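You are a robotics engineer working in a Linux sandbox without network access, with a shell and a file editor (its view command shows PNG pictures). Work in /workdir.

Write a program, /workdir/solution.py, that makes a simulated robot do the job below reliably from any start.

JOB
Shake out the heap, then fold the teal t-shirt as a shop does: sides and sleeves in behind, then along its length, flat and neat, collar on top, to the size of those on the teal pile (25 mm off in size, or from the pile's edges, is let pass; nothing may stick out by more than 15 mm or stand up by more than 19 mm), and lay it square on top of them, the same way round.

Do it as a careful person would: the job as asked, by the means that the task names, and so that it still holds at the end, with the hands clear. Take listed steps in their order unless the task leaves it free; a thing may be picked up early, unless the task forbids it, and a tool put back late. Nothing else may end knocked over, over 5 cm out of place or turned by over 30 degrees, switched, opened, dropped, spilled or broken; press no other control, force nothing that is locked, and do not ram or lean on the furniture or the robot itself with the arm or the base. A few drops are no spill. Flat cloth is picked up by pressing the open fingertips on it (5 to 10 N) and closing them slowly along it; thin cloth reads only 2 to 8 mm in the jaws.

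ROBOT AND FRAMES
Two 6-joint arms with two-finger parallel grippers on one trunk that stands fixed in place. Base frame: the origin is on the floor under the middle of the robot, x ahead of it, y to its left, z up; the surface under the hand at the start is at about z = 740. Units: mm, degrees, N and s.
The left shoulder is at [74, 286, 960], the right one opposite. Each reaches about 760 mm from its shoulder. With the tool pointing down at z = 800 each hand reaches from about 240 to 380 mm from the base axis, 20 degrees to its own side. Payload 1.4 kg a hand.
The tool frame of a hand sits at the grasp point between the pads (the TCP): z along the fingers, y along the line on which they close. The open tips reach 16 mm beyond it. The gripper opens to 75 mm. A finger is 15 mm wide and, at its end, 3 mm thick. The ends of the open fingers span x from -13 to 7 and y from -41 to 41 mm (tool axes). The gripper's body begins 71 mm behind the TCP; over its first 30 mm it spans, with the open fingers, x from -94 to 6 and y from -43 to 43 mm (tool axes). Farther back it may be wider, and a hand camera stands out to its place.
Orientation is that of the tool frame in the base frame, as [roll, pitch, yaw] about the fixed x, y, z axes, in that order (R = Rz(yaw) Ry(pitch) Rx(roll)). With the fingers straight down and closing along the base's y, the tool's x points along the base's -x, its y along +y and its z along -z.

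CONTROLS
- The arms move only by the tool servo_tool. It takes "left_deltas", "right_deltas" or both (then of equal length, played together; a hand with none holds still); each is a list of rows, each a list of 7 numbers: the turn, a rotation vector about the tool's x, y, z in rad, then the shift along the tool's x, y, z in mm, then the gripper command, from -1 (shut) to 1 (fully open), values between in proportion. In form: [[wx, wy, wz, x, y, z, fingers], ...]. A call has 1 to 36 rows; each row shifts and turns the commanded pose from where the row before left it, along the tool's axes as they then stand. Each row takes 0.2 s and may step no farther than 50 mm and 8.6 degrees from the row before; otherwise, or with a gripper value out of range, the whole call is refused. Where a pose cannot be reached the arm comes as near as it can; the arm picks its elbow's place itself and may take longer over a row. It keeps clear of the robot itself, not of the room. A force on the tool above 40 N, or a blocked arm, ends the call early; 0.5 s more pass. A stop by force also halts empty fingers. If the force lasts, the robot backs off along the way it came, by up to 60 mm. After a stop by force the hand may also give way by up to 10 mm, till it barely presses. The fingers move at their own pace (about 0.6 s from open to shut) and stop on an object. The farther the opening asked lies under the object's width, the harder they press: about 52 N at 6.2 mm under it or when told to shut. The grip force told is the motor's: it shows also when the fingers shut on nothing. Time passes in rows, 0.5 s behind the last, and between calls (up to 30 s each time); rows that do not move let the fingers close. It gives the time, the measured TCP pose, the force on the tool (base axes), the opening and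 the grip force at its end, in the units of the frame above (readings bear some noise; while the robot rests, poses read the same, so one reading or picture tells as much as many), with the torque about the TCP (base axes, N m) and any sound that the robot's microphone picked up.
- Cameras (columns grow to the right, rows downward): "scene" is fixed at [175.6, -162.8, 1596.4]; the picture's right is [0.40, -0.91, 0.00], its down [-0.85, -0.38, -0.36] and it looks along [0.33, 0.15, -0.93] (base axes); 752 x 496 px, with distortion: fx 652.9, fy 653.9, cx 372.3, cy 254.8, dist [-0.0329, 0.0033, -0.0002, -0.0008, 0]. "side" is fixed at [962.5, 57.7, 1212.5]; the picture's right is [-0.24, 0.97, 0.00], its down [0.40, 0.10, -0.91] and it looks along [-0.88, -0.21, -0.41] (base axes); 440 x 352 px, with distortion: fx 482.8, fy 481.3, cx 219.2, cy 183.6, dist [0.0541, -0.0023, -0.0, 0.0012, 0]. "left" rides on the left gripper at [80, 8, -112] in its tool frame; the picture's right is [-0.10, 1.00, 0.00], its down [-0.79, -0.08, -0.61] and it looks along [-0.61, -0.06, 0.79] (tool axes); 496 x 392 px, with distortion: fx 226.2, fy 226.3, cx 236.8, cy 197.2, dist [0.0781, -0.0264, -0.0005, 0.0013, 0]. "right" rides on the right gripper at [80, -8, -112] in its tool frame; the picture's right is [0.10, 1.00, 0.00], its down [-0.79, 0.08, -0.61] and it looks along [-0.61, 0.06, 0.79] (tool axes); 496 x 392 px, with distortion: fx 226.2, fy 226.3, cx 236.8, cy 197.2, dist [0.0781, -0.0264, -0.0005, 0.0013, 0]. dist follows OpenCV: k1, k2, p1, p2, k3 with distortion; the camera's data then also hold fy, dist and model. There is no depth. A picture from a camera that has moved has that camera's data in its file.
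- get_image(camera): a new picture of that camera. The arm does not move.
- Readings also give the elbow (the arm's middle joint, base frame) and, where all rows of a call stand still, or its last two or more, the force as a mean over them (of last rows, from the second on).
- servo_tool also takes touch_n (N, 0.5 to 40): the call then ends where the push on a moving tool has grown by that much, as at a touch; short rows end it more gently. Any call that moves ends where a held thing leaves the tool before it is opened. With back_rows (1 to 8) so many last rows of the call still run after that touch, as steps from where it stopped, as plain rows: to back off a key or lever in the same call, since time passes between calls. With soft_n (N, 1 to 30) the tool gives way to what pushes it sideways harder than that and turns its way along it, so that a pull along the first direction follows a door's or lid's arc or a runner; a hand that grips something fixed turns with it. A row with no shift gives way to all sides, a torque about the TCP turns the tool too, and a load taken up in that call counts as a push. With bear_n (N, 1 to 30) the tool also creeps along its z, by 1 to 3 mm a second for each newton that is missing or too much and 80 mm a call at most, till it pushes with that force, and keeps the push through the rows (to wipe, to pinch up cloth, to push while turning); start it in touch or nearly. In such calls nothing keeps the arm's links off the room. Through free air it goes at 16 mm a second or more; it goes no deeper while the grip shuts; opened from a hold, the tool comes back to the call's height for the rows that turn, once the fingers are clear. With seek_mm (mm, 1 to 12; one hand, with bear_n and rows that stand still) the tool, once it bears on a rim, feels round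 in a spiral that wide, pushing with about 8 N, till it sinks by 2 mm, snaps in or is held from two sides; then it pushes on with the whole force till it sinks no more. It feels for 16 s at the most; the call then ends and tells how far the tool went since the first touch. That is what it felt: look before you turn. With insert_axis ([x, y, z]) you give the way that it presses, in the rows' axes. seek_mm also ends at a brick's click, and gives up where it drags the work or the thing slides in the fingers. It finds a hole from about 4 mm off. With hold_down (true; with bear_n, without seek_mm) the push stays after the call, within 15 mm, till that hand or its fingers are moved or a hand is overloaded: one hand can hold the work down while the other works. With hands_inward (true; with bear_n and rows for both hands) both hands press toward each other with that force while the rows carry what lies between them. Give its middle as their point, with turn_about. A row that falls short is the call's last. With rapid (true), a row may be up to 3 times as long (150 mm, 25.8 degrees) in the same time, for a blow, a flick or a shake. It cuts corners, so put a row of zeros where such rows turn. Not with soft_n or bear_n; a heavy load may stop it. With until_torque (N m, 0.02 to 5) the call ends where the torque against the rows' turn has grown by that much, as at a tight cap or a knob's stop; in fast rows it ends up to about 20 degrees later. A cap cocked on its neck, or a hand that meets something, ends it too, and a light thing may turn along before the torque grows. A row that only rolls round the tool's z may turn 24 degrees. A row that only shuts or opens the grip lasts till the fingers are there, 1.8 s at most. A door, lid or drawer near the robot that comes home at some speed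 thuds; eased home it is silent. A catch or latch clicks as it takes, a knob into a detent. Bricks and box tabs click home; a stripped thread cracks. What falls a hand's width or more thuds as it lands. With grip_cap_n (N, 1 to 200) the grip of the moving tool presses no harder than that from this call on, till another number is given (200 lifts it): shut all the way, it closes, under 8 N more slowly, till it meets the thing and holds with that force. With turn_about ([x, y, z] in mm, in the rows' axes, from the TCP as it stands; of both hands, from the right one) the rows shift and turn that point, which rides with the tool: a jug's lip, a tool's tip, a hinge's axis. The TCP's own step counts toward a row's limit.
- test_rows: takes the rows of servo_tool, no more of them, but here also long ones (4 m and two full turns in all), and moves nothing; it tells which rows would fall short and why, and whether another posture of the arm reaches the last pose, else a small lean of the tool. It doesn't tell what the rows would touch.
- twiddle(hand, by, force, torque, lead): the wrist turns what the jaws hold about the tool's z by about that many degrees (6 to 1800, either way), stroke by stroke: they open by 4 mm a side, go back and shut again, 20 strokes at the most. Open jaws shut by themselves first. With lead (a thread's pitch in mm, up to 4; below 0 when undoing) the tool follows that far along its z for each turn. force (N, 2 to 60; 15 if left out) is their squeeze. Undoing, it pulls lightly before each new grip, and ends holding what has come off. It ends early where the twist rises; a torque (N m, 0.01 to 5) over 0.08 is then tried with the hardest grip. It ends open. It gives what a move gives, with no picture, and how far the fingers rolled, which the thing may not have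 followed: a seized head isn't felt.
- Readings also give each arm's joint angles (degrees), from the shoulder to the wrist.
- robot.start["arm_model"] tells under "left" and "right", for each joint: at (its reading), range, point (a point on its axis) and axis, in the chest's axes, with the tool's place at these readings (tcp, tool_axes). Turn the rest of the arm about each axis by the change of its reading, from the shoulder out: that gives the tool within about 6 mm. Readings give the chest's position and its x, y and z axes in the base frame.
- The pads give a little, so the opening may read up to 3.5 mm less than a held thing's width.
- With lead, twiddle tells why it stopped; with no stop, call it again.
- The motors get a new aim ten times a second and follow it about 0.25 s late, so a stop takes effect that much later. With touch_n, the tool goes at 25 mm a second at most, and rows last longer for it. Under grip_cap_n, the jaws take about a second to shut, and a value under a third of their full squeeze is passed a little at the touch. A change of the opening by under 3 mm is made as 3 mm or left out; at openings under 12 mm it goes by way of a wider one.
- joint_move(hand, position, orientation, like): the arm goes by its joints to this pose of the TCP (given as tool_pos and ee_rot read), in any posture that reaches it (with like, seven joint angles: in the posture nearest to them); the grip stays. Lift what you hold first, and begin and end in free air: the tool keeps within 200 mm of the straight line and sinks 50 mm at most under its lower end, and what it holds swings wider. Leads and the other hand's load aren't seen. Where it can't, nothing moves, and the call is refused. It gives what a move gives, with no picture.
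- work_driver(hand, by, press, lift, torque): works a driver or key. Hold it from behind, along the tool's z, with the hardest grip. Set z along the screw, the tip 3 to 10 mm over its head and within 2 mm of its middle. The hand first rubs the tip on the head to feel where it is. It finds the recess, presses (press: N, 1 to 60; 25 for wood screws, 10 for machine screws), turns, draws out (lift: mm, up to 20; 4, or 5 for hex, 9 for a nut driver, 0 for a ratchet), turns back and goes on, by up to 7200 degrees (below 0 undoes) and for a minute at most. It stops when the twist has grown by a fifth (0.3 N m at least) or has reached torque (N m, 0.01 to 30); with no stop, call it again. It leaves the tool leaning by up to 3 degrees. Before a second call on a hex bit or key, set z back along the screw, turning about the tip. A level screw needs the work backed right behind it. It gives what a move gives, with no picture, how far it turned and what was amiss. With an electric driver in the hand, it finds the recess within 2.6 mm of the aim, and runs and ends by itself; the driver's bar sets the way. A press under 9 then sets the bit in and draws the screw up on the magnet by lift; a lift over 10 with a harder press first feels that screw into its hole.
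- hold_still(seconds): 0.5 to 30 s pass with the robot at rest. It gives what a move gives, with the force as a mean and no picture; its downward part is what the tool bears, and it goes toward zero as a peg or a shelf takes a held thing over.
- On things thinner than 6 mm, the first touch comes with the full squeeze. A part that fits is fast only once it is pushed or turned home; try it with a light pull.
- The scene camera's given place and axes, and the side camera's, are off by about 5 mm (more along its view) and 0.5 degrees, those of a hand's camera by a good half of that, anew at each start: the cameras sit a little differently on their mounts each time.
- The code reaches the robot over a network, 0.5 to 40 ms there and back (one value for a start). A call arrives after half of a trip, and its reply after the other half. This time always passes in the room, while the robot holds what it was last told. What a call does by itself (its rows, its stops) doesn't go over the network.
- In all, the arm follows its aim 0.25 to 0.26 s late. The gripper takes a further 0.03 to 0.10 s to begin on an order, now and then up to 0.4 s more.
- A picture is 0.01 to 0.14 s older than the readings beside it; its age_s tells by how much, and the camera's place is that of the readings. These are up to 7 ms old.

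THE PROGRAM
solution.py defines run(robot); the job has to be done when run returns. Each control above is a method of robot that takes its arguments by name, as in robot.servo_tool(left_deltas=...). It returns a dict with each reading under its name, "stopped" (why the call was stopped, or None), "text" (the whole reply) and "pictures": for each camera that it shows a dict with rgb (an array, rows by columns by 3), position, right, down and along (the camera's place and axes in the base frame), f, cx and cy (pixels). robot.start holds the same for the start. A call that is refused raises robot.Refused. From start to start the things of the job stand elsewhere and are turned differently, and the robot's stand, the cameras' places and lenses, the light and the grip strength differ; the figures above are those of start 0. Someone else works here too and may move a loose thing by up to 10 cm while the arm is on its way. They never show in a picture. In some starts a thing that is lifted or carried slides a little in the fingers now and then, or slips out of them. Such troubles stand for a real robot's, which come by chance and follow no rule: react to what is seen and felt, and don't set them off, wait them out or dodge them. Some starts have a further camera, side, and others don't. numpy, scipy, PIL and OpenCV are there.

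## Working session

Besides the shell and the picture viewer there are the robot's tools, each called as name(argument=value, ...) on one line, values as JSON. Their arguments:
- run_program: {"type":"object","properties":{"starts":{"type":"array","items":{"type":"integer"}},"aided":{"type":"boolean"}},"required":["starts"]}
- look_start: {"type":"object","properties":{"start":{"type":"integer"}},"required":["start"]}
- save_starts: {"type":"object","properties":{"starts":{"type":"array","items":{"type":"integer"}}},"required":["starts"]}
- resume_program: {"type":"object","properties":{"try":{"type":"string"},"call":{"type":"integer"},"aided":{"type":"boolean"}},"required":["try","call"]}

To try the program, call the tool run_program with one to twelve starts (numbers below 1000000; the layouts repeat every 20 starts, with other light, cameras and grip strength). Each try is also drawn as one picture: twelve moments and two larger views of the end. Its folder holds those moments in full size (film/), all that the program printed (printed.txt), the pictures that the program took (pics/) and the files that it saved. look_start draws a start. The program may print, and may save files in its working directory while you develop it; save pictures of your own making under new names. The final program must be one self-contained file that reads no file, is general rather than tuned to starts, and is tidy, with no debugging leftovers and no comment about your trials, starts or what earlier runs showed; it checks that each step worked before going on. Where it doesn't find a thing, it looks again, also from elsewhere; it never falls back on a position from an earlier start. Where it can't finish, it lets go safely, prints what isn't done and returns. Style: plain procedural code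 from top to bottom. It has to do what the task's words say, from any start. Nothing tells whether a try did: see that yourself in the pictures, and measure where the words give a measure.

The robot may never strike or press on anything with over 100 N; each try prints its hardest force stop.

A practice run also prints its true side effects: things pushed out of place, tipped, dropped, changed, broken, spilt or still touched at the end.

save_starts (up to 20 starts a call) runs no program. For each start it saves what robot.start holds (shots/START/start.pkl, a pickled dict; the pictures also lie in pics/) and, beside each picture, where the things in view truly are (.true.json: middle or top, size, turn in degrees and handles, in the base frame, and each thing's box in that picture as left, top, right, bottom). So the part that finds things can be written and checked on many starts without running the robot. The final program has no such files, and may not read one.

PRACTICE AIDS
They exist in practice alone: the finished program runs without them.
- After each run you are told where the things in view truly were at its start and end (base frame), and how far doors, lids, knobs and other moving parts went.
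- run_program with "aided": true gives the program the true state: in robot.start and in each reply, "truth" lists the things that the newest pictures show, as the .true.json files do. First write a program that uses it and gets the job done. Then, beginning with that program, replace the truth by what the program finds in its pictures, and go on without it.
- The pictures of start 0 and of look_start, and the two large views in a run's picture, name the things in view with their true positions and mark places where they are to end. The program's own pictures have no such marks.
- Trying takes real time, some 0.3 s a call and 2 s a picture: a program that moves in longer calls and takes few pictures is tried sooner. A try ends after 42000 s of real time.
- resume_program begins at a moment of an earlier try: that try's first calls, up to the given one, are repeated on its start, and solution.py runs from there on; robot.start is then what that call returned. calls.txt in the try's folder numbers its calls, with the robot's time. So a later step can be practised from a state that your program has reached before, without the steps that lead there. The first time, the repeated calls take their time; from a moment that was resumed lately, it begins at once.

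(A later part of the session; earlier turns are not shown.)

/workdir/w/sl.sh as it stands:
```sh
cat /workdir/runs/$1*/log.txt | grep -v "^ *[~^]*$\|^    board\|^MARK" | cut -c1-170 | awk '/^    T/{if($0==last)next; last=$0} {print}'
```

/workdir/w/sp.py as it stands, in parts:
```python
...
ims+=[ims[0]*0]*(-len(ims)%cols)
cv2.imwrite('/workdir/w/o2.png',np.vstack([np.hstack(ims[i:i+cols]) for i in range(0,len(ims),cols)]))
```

View /workdir/w/o.png

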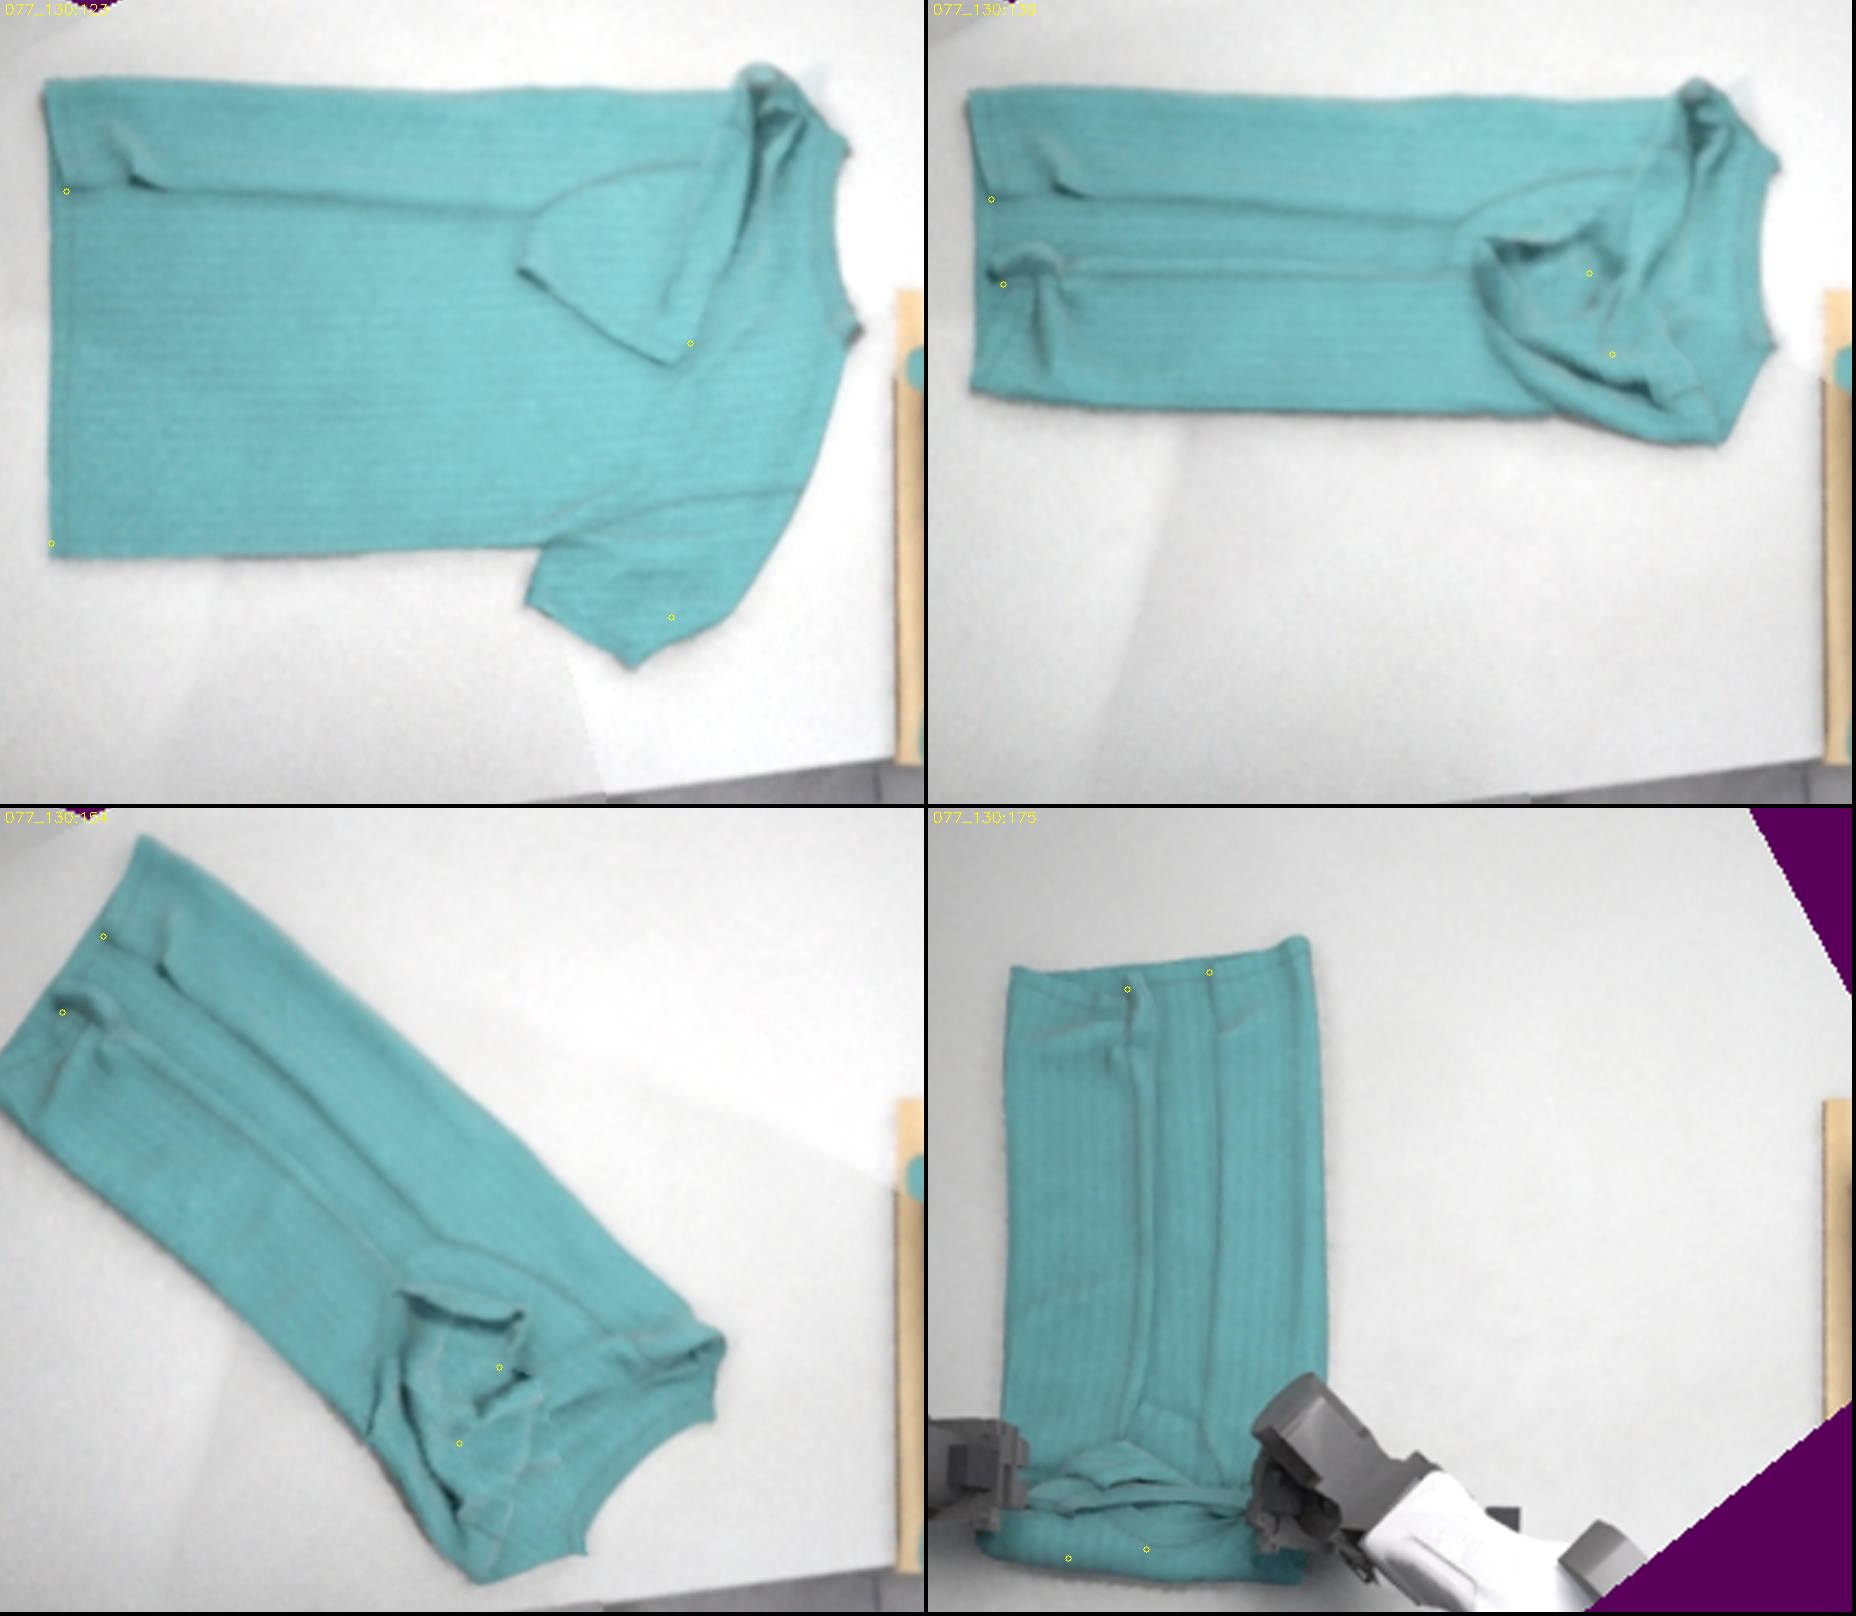

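View /workdir/w/o3.png

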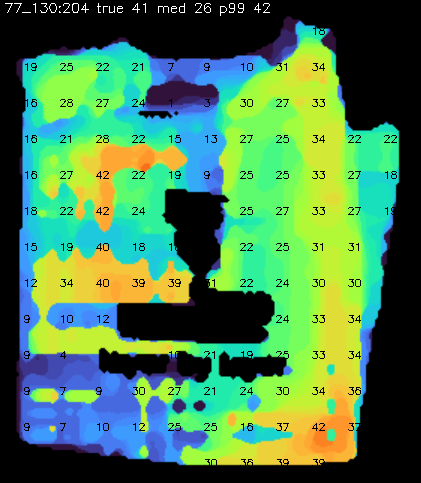

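```bash
cd /workdir; sh w/sl.sh 077_start130 | sed -n '/^LOOK 154/,/^#191/p' | cut -c1-150;  python3 - <<'E'
import cv2,glob,numpy as np
ims=[]
for n in (167,170,173,178,181,184,188):
    im=cv2.imread(f'/workdir/runs/077_start130/snap_{n}_scene.png')[60:460,130:560]; im=cv2.resize(im,None,fx=1.15,fy=1.15,interpolation=cv2.INTER_CUBIC); cv2.putText(im,str(n),(4,14),0,.5,(0,0,255)); 
    s=cv2.imread(f'/workdir/runs/077_start130/snap_{n-1}_side.png'); s=cv2.resize(s,(im.shape[1],int(s.shape[0]*im.shape[1]/s.shape[1]))); ims.append(np.vstack([im,s]))
ims.append(ims[0]*0)
cv2.imwrite('/workdir/w/o2.png',np.vstack([np.hstack(ims[:4]),np.hstack(ims[4:])]))
E
grep -h -A1 MARK runs/064_start25/log.txt | grep -o "MARK [a-z_]*\|top.*" | tr '\n' ' '
```

```text
LOOK 154
end [792.3 275.1 -43.4] 0.7764705882352941
end [761.7 274.  -34.7] 0.6623376623376623
lane 129.5 {'left': -648.0, 'right': -638.5} [825.9 240.  -48.6] [772.5 265.4 -39.7] 260.5
#155 4r 221.9s 8R  |l 249,-99,834 e-3,-3,10 F0,-2,-0 w45.2 |r 442,-284,829 e5,-1,6 F-0,-1,1 w45.4
#156 4r 222.8s 2  |l 250,-95,781 e-2,1,8 F-2,3,1 w45.2 |r 441,-285,778 e4,-2,7 F0,-0,-0 w45.4
#157 12r 223.9s 3  |l 254,-101,766 e3,-9,25 F-1,-1,12 w45.2 |r 438,-284,756 e8,-2,14 F2,-1,9 w45.4
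#158 7r 224.7s 1  |l 254,-101,766 e2,-7,21 F-1,0,8 w45.2 |r 438,-284,756 e7,-3,13 F2,-0,9 w45.4
#159 17r 226.2s 1  |l 261,-102,767 e9,-8,22 F0,-0,9 w0.0 |r 431,-287,756 e1,-5,13 F0,-1,4 w1.5
#160 18r 227.3s 1  |l 257,-106,767 e4,-12,21 F-0,0,6 w52.1
#161 17r 228.4s 3  |l 251,-90,773 e-2,4,-6 F0,-1,-2 w52.1
    T [[731, 269, 758], [794, 235, 746], [371, -63, 752], [433, -96, 751]] neck [345, -206, 742] open 0.5 top 807.0
#162 14r 229.5s 3  |l 258,-104,766 e7,-11,25 F-2,1,10 w52.1
    T [[731, 269, 758], [794, 235, 746], [371, -63, 752], [433, -97, 751]] neck [346, -209, 742] open 0.5 top 808.0
#163 8r 230.2s 1  |l 257,-104,766 e4,-8,18 F-2,3,5 w52.1
#164 13r 231.3s 1  |l 261,-106,767 e8,-10,19 F-0,2,5 w2.1
#165 39r 234.3s 10R  |l 388,9,814 e-1,-3,5 F-3,3,-0 w1.9 |r 590,-156,810 e-2,-1,6 F-1,0,-1 w1.5
    T [[731, 269, 758], [794, 235, 746], [390, -63, 768], [445, -98, 754]] neck [510, -69, 790] open 0.4 top 819.0
#168 15r 235.3s 2  |l 396,1,775 e8,-11,19 F-1,0,5 w1.9 |r 597,-156,767 e4,-1,16 F-2,-1,3 w1.5
    T [[731, 269, 758], [794, 235, 746], [396, -64, 767], [450, -99, 755]] neck [510, -79, 777] open 0.4 top 804.0
#171 69r 239.2s 16R  |l 336,258,765 e10,-15,16 F-1,-3,7 w1.9 |r 313,-21,755 e6,-1,8 F-2,-2,2 w1.3
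    T [[749, 155, 759], [764, 87, 746], [277, 203, 764], [284, 138, 754]] neck [322, 107, 775] open 0.4 top 796.0
#174 14r 240.2s 2  |l 337,255,770 e0,-4,5 F-0,-1,0 w1.9 |r 314,-21,758 e2,0,3 F1,2,-1 w1.3
    T [[750, 155, 759], [764, 87, 746], [276, 204, 764], [283, 139, 753]] neck [322, 107, 776] open 0.4 top 797.0
PEEK 175
stroke -435.0 [711.3 191.8 -39.7] [761.2  98.1 -94. ]
hem [769.9 142.1 -84.6] 0.6753246753246753 -87.16553191390587
#176 48r 243.9s 14  |l 633,269,811 e-3,-2,5 F-8,-1,0 w1.9 |r 645,-7,812 e-2,2,8 F-6,-2,0 w1.3
    T [[750, 155, 759], [765, 87, 746], [553, 206, 771], [528, 147, 763]] neck [631, 113, 817] open 0.29 top 846.0
#179 18r 245.2s 4R  |l 639,267,769 e3,-3,18 F-8,-1,2 w1.9 |r 649,-6,759 e3,0,11 F-6,-2,1 w1.3
    T [[751, 154, 759], [766, 86, 746], [558, 206, 767], [533, 147, 762]] neck [653, 114, 780] open 0.29 top 795.0
#182 40r 247.5s 8  |l 444,264,764 e25,-5,15 F4,-1,5 w1.9 |r 452,-18,760 e17,7,11 F5,3,0 w1.3
    T [[586, 121, 759], [587, 45, 746], [386, 207, 767], [362, 148, 763]] neck [443, 112, 770] open 0.3 top 782.0
#185 17r 248.4s 2  |l 446,262,771 e1,-2,6 F-3,-0,1 w1.9 |r 454,-17,766 e2,1,6 F-2,-1,1 w1.3
    T [[586, 121, 759], [588, 45, 746], [386, 206, 767], [362, 148, 764]] neck [444, 112, 772] open 0.3 top 782.0
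stroke -125.0 [571.9 133.5 -87.2]
#186 52r 252.0s 14  |l 633,268,783 e1,-2,7 F3,0,-0 w1.9 |r 642,-6,778 e-0,2,5 F0,-0,-1 w1.3
    T [[597, 122, 756], [598, 44, 746], [549, 206, 765], [526, 153, 764]] neck [621, 113, 781] open 0.27 top 806.0
#189 14r 253.2s 1  |l 632,268,784 e1,-2,8 F-0,0,2 w40.9 |r 644,-5,780 e2,2,7 F1,0,1 w41.2
#190 9r 254.7s 5  |l 630,272,951 e1,-1,0 F-1,-0,-0 w40.9 |r 640,-9,931 e-1,0,-15 F-4,-1,-2 w41.2
#191 3r 256.9s 8R  |l 338,260,1117 e4,-2,6 F2,0,2 w40.9 |r 340,-302,1115 e3,-2,4 F2,1,2 w41.2
MARK fold_first_side top 771.0 MARK fold_second_side top 774.0 MARK swing_round top 793.0 MARK fold_length top 781.0 MARK push_away top 781.0 MARK bring_board top 781.0 MARK stack top 829.0 MARK put_board_back top 829.0 
```

View /workdir/w/o2.png

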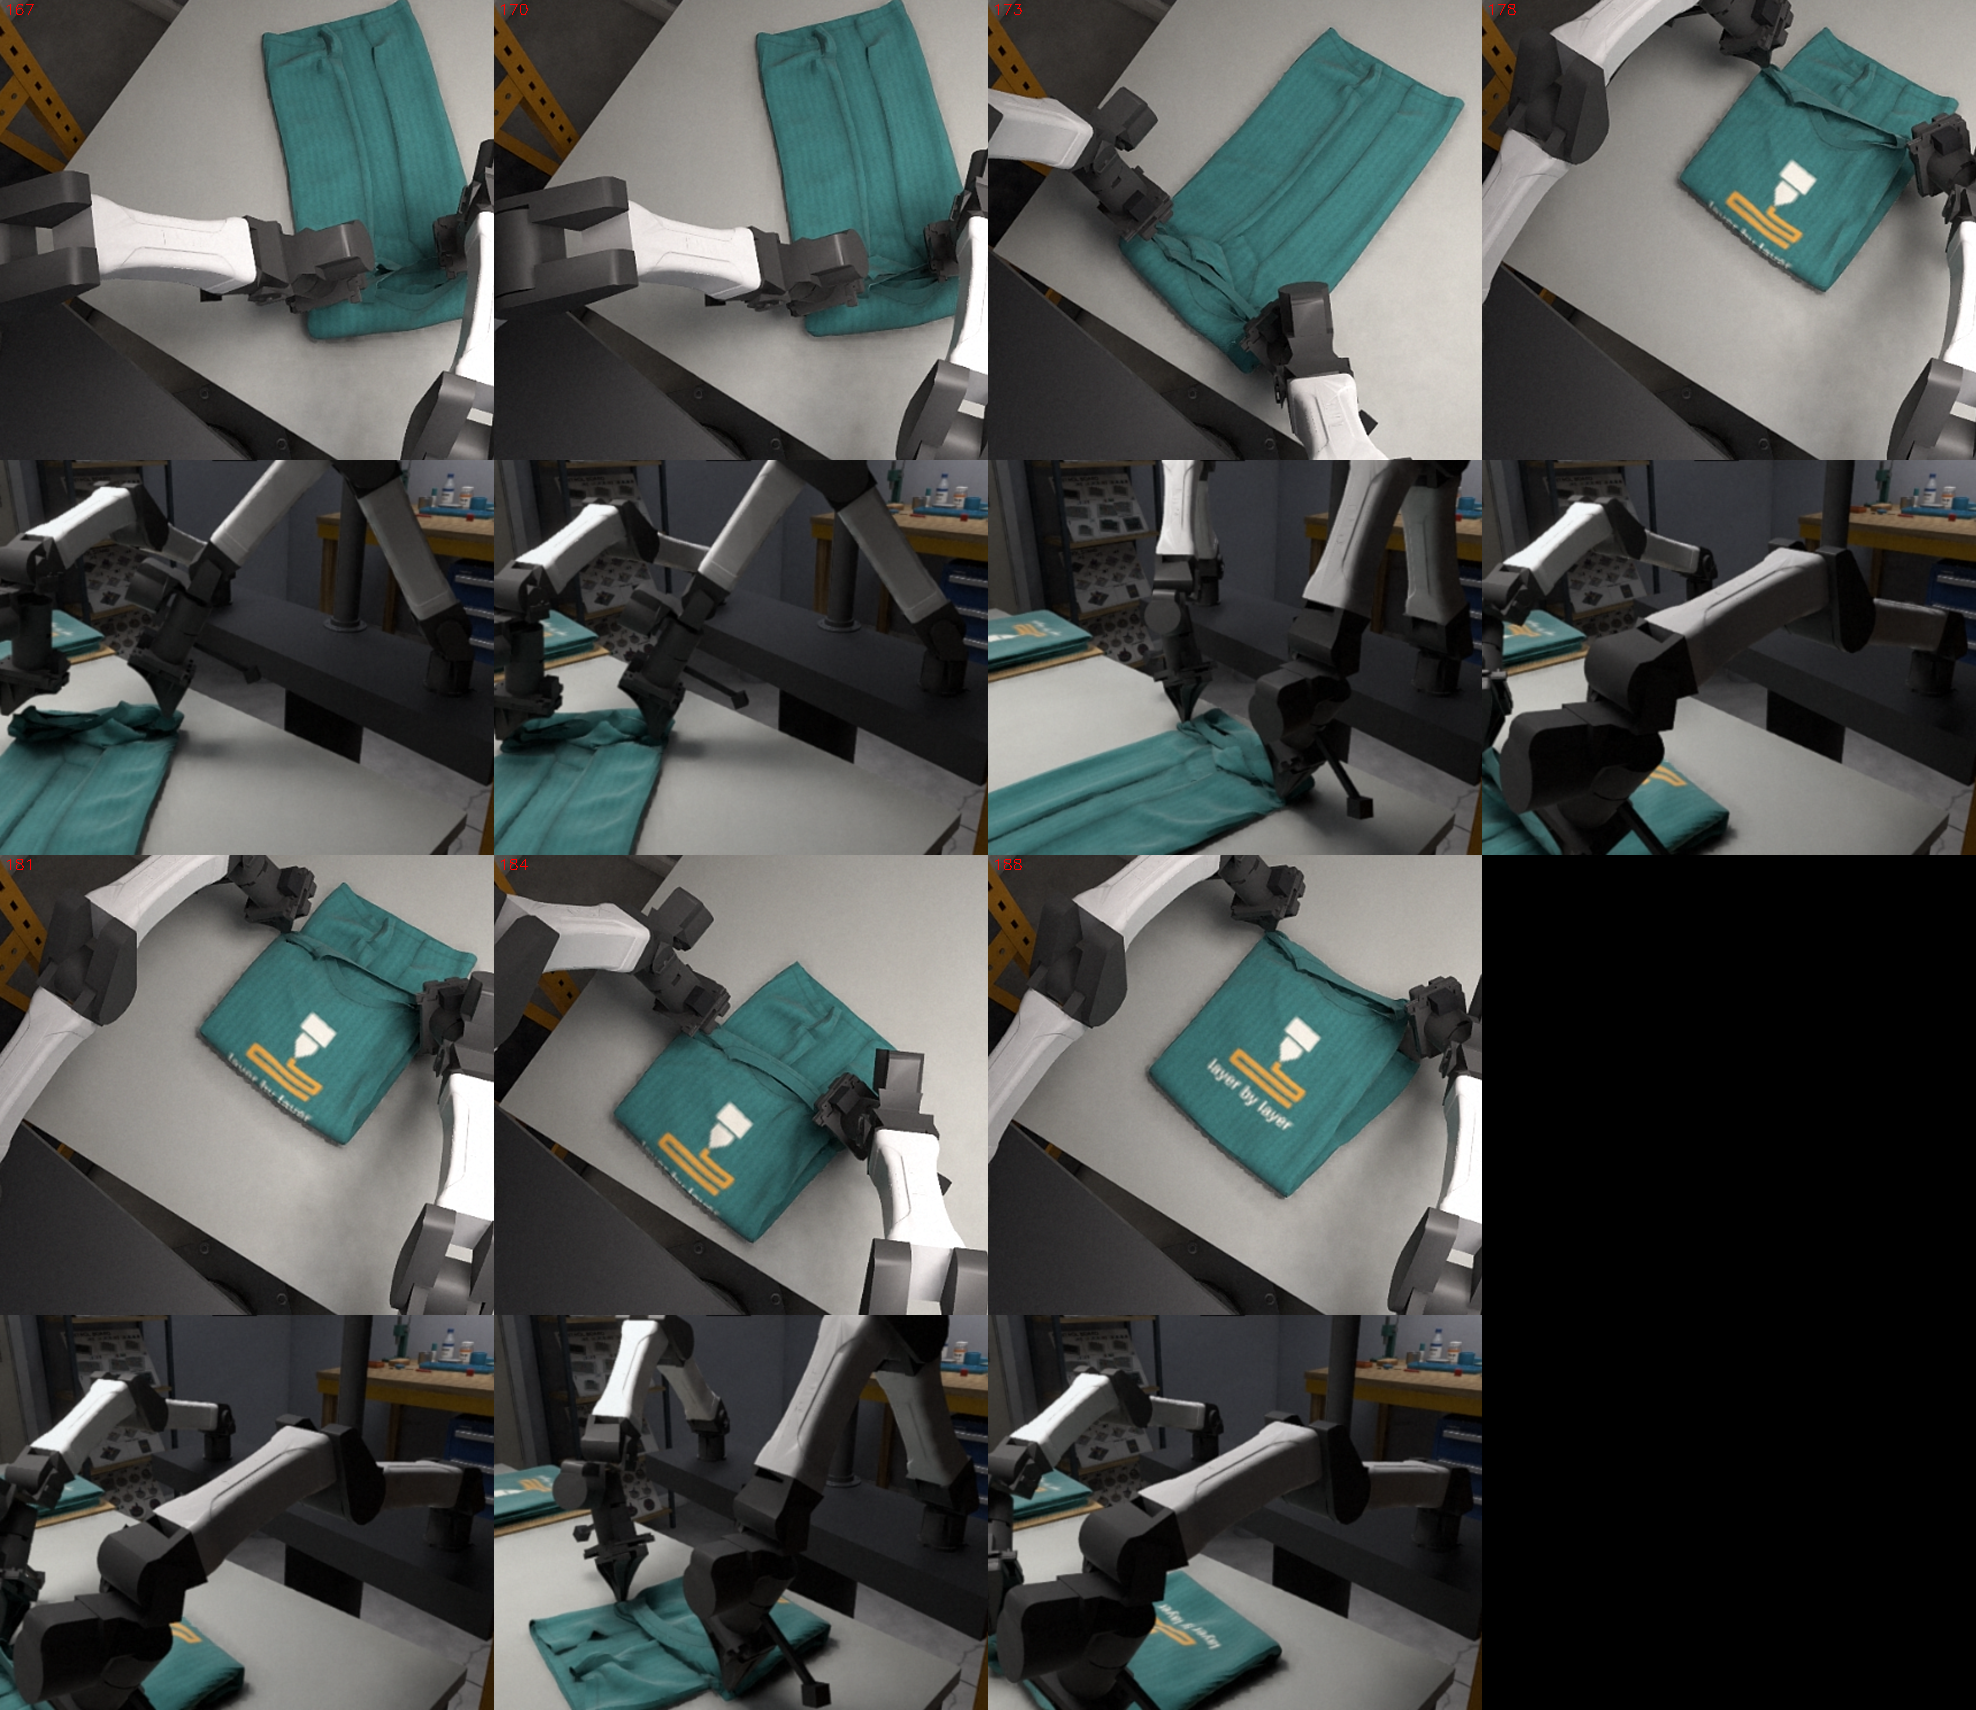

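```bash
cd /workdir; cp -r w/parts w/parts_L; wc -l w/parts/*.py; cat w/parts/a_motion.py
```

```text
  176 w/parts/a_motion.py
  299 w/parts/b_see.py
  246 w/parts/c_hands.py
  524 w/parts/d_shirt.py
 1245 total
import re

import cv2
import numpy as np
from scipy import ndimage
from scipy.optimize import least_squares
from scipy.spatial.transform import Rotation

TABLE_Z = 740.0
HANDS = ("left", "right")
SIDE = {"left": 1.0, "right": -1.0}
UP = np.array([0.0, 0.0, 1.0])

# Joint ranges that are used (turntable, shoulder, elbow, wrist pitch, wrist yaw, roll).
JOINT_LOW = np.array([-100, -80, 27, -84, -80, -115.0])
JOINT_HIGH = np.array([100, 112, 160, 85, 80, 115.0])
REST = {"left": (-8, -10, 85, 75, 0, 0), "right": (0, -10, 85, 75, 0, 0)}

robot = None
aim = {}        # hand -> [position, rotation, grip], as last commanded
readings = {}   # the newest readings
rolls = dict.fromkeys(HANDS, 0.0)   # how far each hand is rolled about its fingers, camera inward
holding = set()   # the hands that hold cloth
# How things truly stand against their readings. For a hand: the six joints' offsets (degrees) and the
# arm's shift (mm); then, for every camera, its turn (degrees) and shift (mm) on its mount.
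errors = {"left": np.zeros(15), "right": np.zeros(15), "scene": np.zeros(6)}


class Trouble(Exception):
    """A step did not work; the hands let go and the job is looked at anew."""


# ---------------------------------------------------------------- arm geometry

def unit(degrees):
    return np.array([np.cos(np.radians(degrees)), np.sin(np.radians(degrees))])


def bearing(v):
    return np.degrees(np.arctan2(v[1], v[0]))


def wrap(degrees):
    return (degrees + 180) % 360 - 180


def at_height(xy, z):
    return np.array([xy[0], xy[1], z], float)


def shoulder(hand):
    return np.array([60.0, 300.0 * SIDE[hand], 960.0])


def reach(hand, spot):
    return np.linalg.norm(spot - shoulder(hand)[:2], axis=-1)


def tool_axes(heading, tilt, roll=0):
    """Fingers down, swung up by tilt towards heading; but for a roll, the jaws close level and across it."""
    h, t = np.broadcast_arrays(np.radians(heading), np.radians(tilt))
    z = np.stack([np.sin(t) * np.cos(h), np.sin(t) * np.sin(h), -np.cos(t)], -1)
    y = np.stack([-np.sin(h), np.cos(h), np.zeros(h.shape)], -1)
    return np.stack([np.cross(y, z), y, z], -1) @ Rotation.from_euler("z", roll, degrees=True).as_matrix()


def joints_for(hand, position, axes):
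    """Joint angles for one pose, or for a stack of poses."""
    x, z = axes[..., 0], axes[..., 2]
    wrist = position - 166.2 * z - 44.4 * x - shoulder(hand)
    turn = np.arctan2(wrist[..., 1], wrist[..., 0])
    out = np.stack([np.cos(turn), np.sin(turn), np.zeros(turn.shape)], -1)
    yaw = np.arcsin(np.clip((z * np.cross(UP, out)).sum(-1), -1, 1))
    pitch = (np.arctan2((z * out).sum(-1), z[..., 2]) + np.pi / 2) % (2 * np.pi) - np.pi / 2
    r = np.hypot(wrist[..., 0], wrist[..., 1]) - 20 - 74 * np.sin(pitch)
    h = wrist[..., 2] - 74 * np.cos(pitch)
    bend = np.arccos(np.clip((r * r + h * h - 264 ** 2 - 252.3 ** 2) / (2 * 264 * 252.3), -1, 1))
    lift = np.arctan2(r, h) - np.arctan2(252.3 * np.sin(bend), 264 + 252.3 * np.cos(bend))
    elbow = bend + np.radians(13.76)
    x0 = np.cos(pitch)[..., None] * out - np.sin(pitch)[..., None] * UP
    roll = np.arctan2((x * np.cross(z, x0)).sum(-1), (x * x0).sum(-1))
    return np.degrees(np.stack([turn, lift, elbow, pitch - lift - elbow, yaw, roll], -1))


def pose_for(hand, joints):
    """The pose for one set of joint angles, or for a stack of them."""
    turn, lift, elbow, wrist_pitch, yaw, roll = np.split(np.radians(joints), 6, -1)
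    out = np.cos(turn) * (1, 0, 0) + np.sin(turn) * (0, 1, 0)
    pitch = lift + elbow + wrist_pitch
    upper, fore, last, x0 = (np.sin(a) * out + np.cos(a) * UP
                             for a in (lift, lift + elbow - np.radians(13.76), pitch, pitch + np.pi / 2))
    wrist = shoulder(hand) + 20 * out + 264 * upper + 252.3 * fore + 74 * last
    z = np.cos(yaw) * last + np.sin(yaw) * np.cross(UP, out)
    x = np.cos(roll) * x0 + np.sin(roll) * np.cross(z, x0)
    return wrist + 166.2 * z + 44.4 * x, np.stack([x, np.cross(z, x), z], -1)


def arm_shift(hand, error):
    """The arms are set up so that the joints' offsets do not move a hand that points down straight ahead."""
    ahead = np.array([0, 20, 108, 52, 0, 0.0])
    return error[6:9] + pose_for(hand, ahead)[0] - pose_for(hand, ahead + error[:6])[0]


def true_pose(hand, joints, error=None):
    error = errors[hand] if error is None else error
    position, axes = pose_for(hand, joints + error[:6])
    return position + arm_shift(hand, error), axes


def true_joints(hand, position, axes):
    """The joint readings at which the tool truly has this pose."""
    return joints_for(hand, position - arm_shift(hand, errors[hand]), axes) - errors[hand][:6]


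def in_range(joints):
    return ((joints >= JOINT_LOW) & (joints <= JOINT_HIGH)).all(-1)


# ---------------------------------------------------------------- moving

def measured(hand):
    return np.array(readings[hand + "_tool_pos"], float)


def adopt_measured(hand):
    aim[hand][0] = measured(hand)
    aim[hand][1] = Rotation.from_euler("xyz", readings[hand + "_ee_rot"], degrees=True).as_matrix()


def play(poses, grip=None):
    """Runs the hands through their poses, one a row, and checks that they got there."""
    done = 0
    while done < len(next(iter(poses.values()))):
        deltas = {}
        for hand, path in poses.items():
            rows = []
            for position, axes in path[done:done + 36]:
                last_position, last_axes, last_grip = aim[hand]
                aim[hand] = [position, axes, last_grip if grip is None or hand in holding else grip]
                rows.append([*Rotation.from_matrix(last_axes.T @ axes).as_rotvec(),
                             *(last_axes.T @ (position - last_position)), aim[hand][2]])
            deltas[hand + "_deltas"] = np.array(rows, float).tolist()
        steps = np.vstack(list(deltas.values()))
        rapid = bool(np.linalg.norm(steps[:, 3:6], axis=1).max() > 49
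                     or np.linalg.norm(steps[:, :3], axis=1).max() > np.radians(8.4))
        reply = robot.servo_tool(rapid=rapid, **deltas)
        readings.update(reply)
        short = re.search(r"out of reach\D*(\d+)", reply["text"])   # such a row is the call's last
        done += int(short[1]) if short else len(rows)
        missed = max(np.linalg.norm(measured(hand) - path[done - 1][0]) for hand, path in poses.items())
        if reply["stopped"] or short or missed > 100:
            for hand in poses:
                adopt_measured(hand)
            if reply["stopped"] or missed > 40:
                raise Trouble(reply["stopped"] or "an arm fell short of its aim")
        for hand in holding:
            if readings[hand + "_grip_width"] < 0.5:
                raise Trouble(f"the {hand} hand has lost the cloth")


def sweep(routes, pace=100, grip=None, rest=0):
    """Moves the hands together through lists of joint angles, at most pace mm a row."""
    current = {hand: joints_for(hand, *aim[hand][:2]) for hand in routes}
    poses = {hand: [] for hand in routes}
    for leg in zip(*routes.values()):
        goal = dict(zip(routes, np.array(leg, float)))
        count = 1
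        for hand in routes:
            samples = [pose_for(hand, q) for q in np.linspace(current[hand], goal[hand], 7)]
            for (p0, r0), (p1, r1) in zip(samples, samples[1:]):
                turn = np.degrees(Rotation.from_matrix(r0.T @ r1).magnitude())
                count = max(count, int(np.ceil(6 * max(np.linalg.norm(p1 - p0) / pace, turn / 20))))
        for hand in routes:
            poses[hand] += [pose_for(hand, q) for q in np.linspace(current[hand], goal[hand], count + 1)[1:]]
        current = goal
    play({hand: path + path[-1:] * rest for hand, path in poses.items()}, grip)
```

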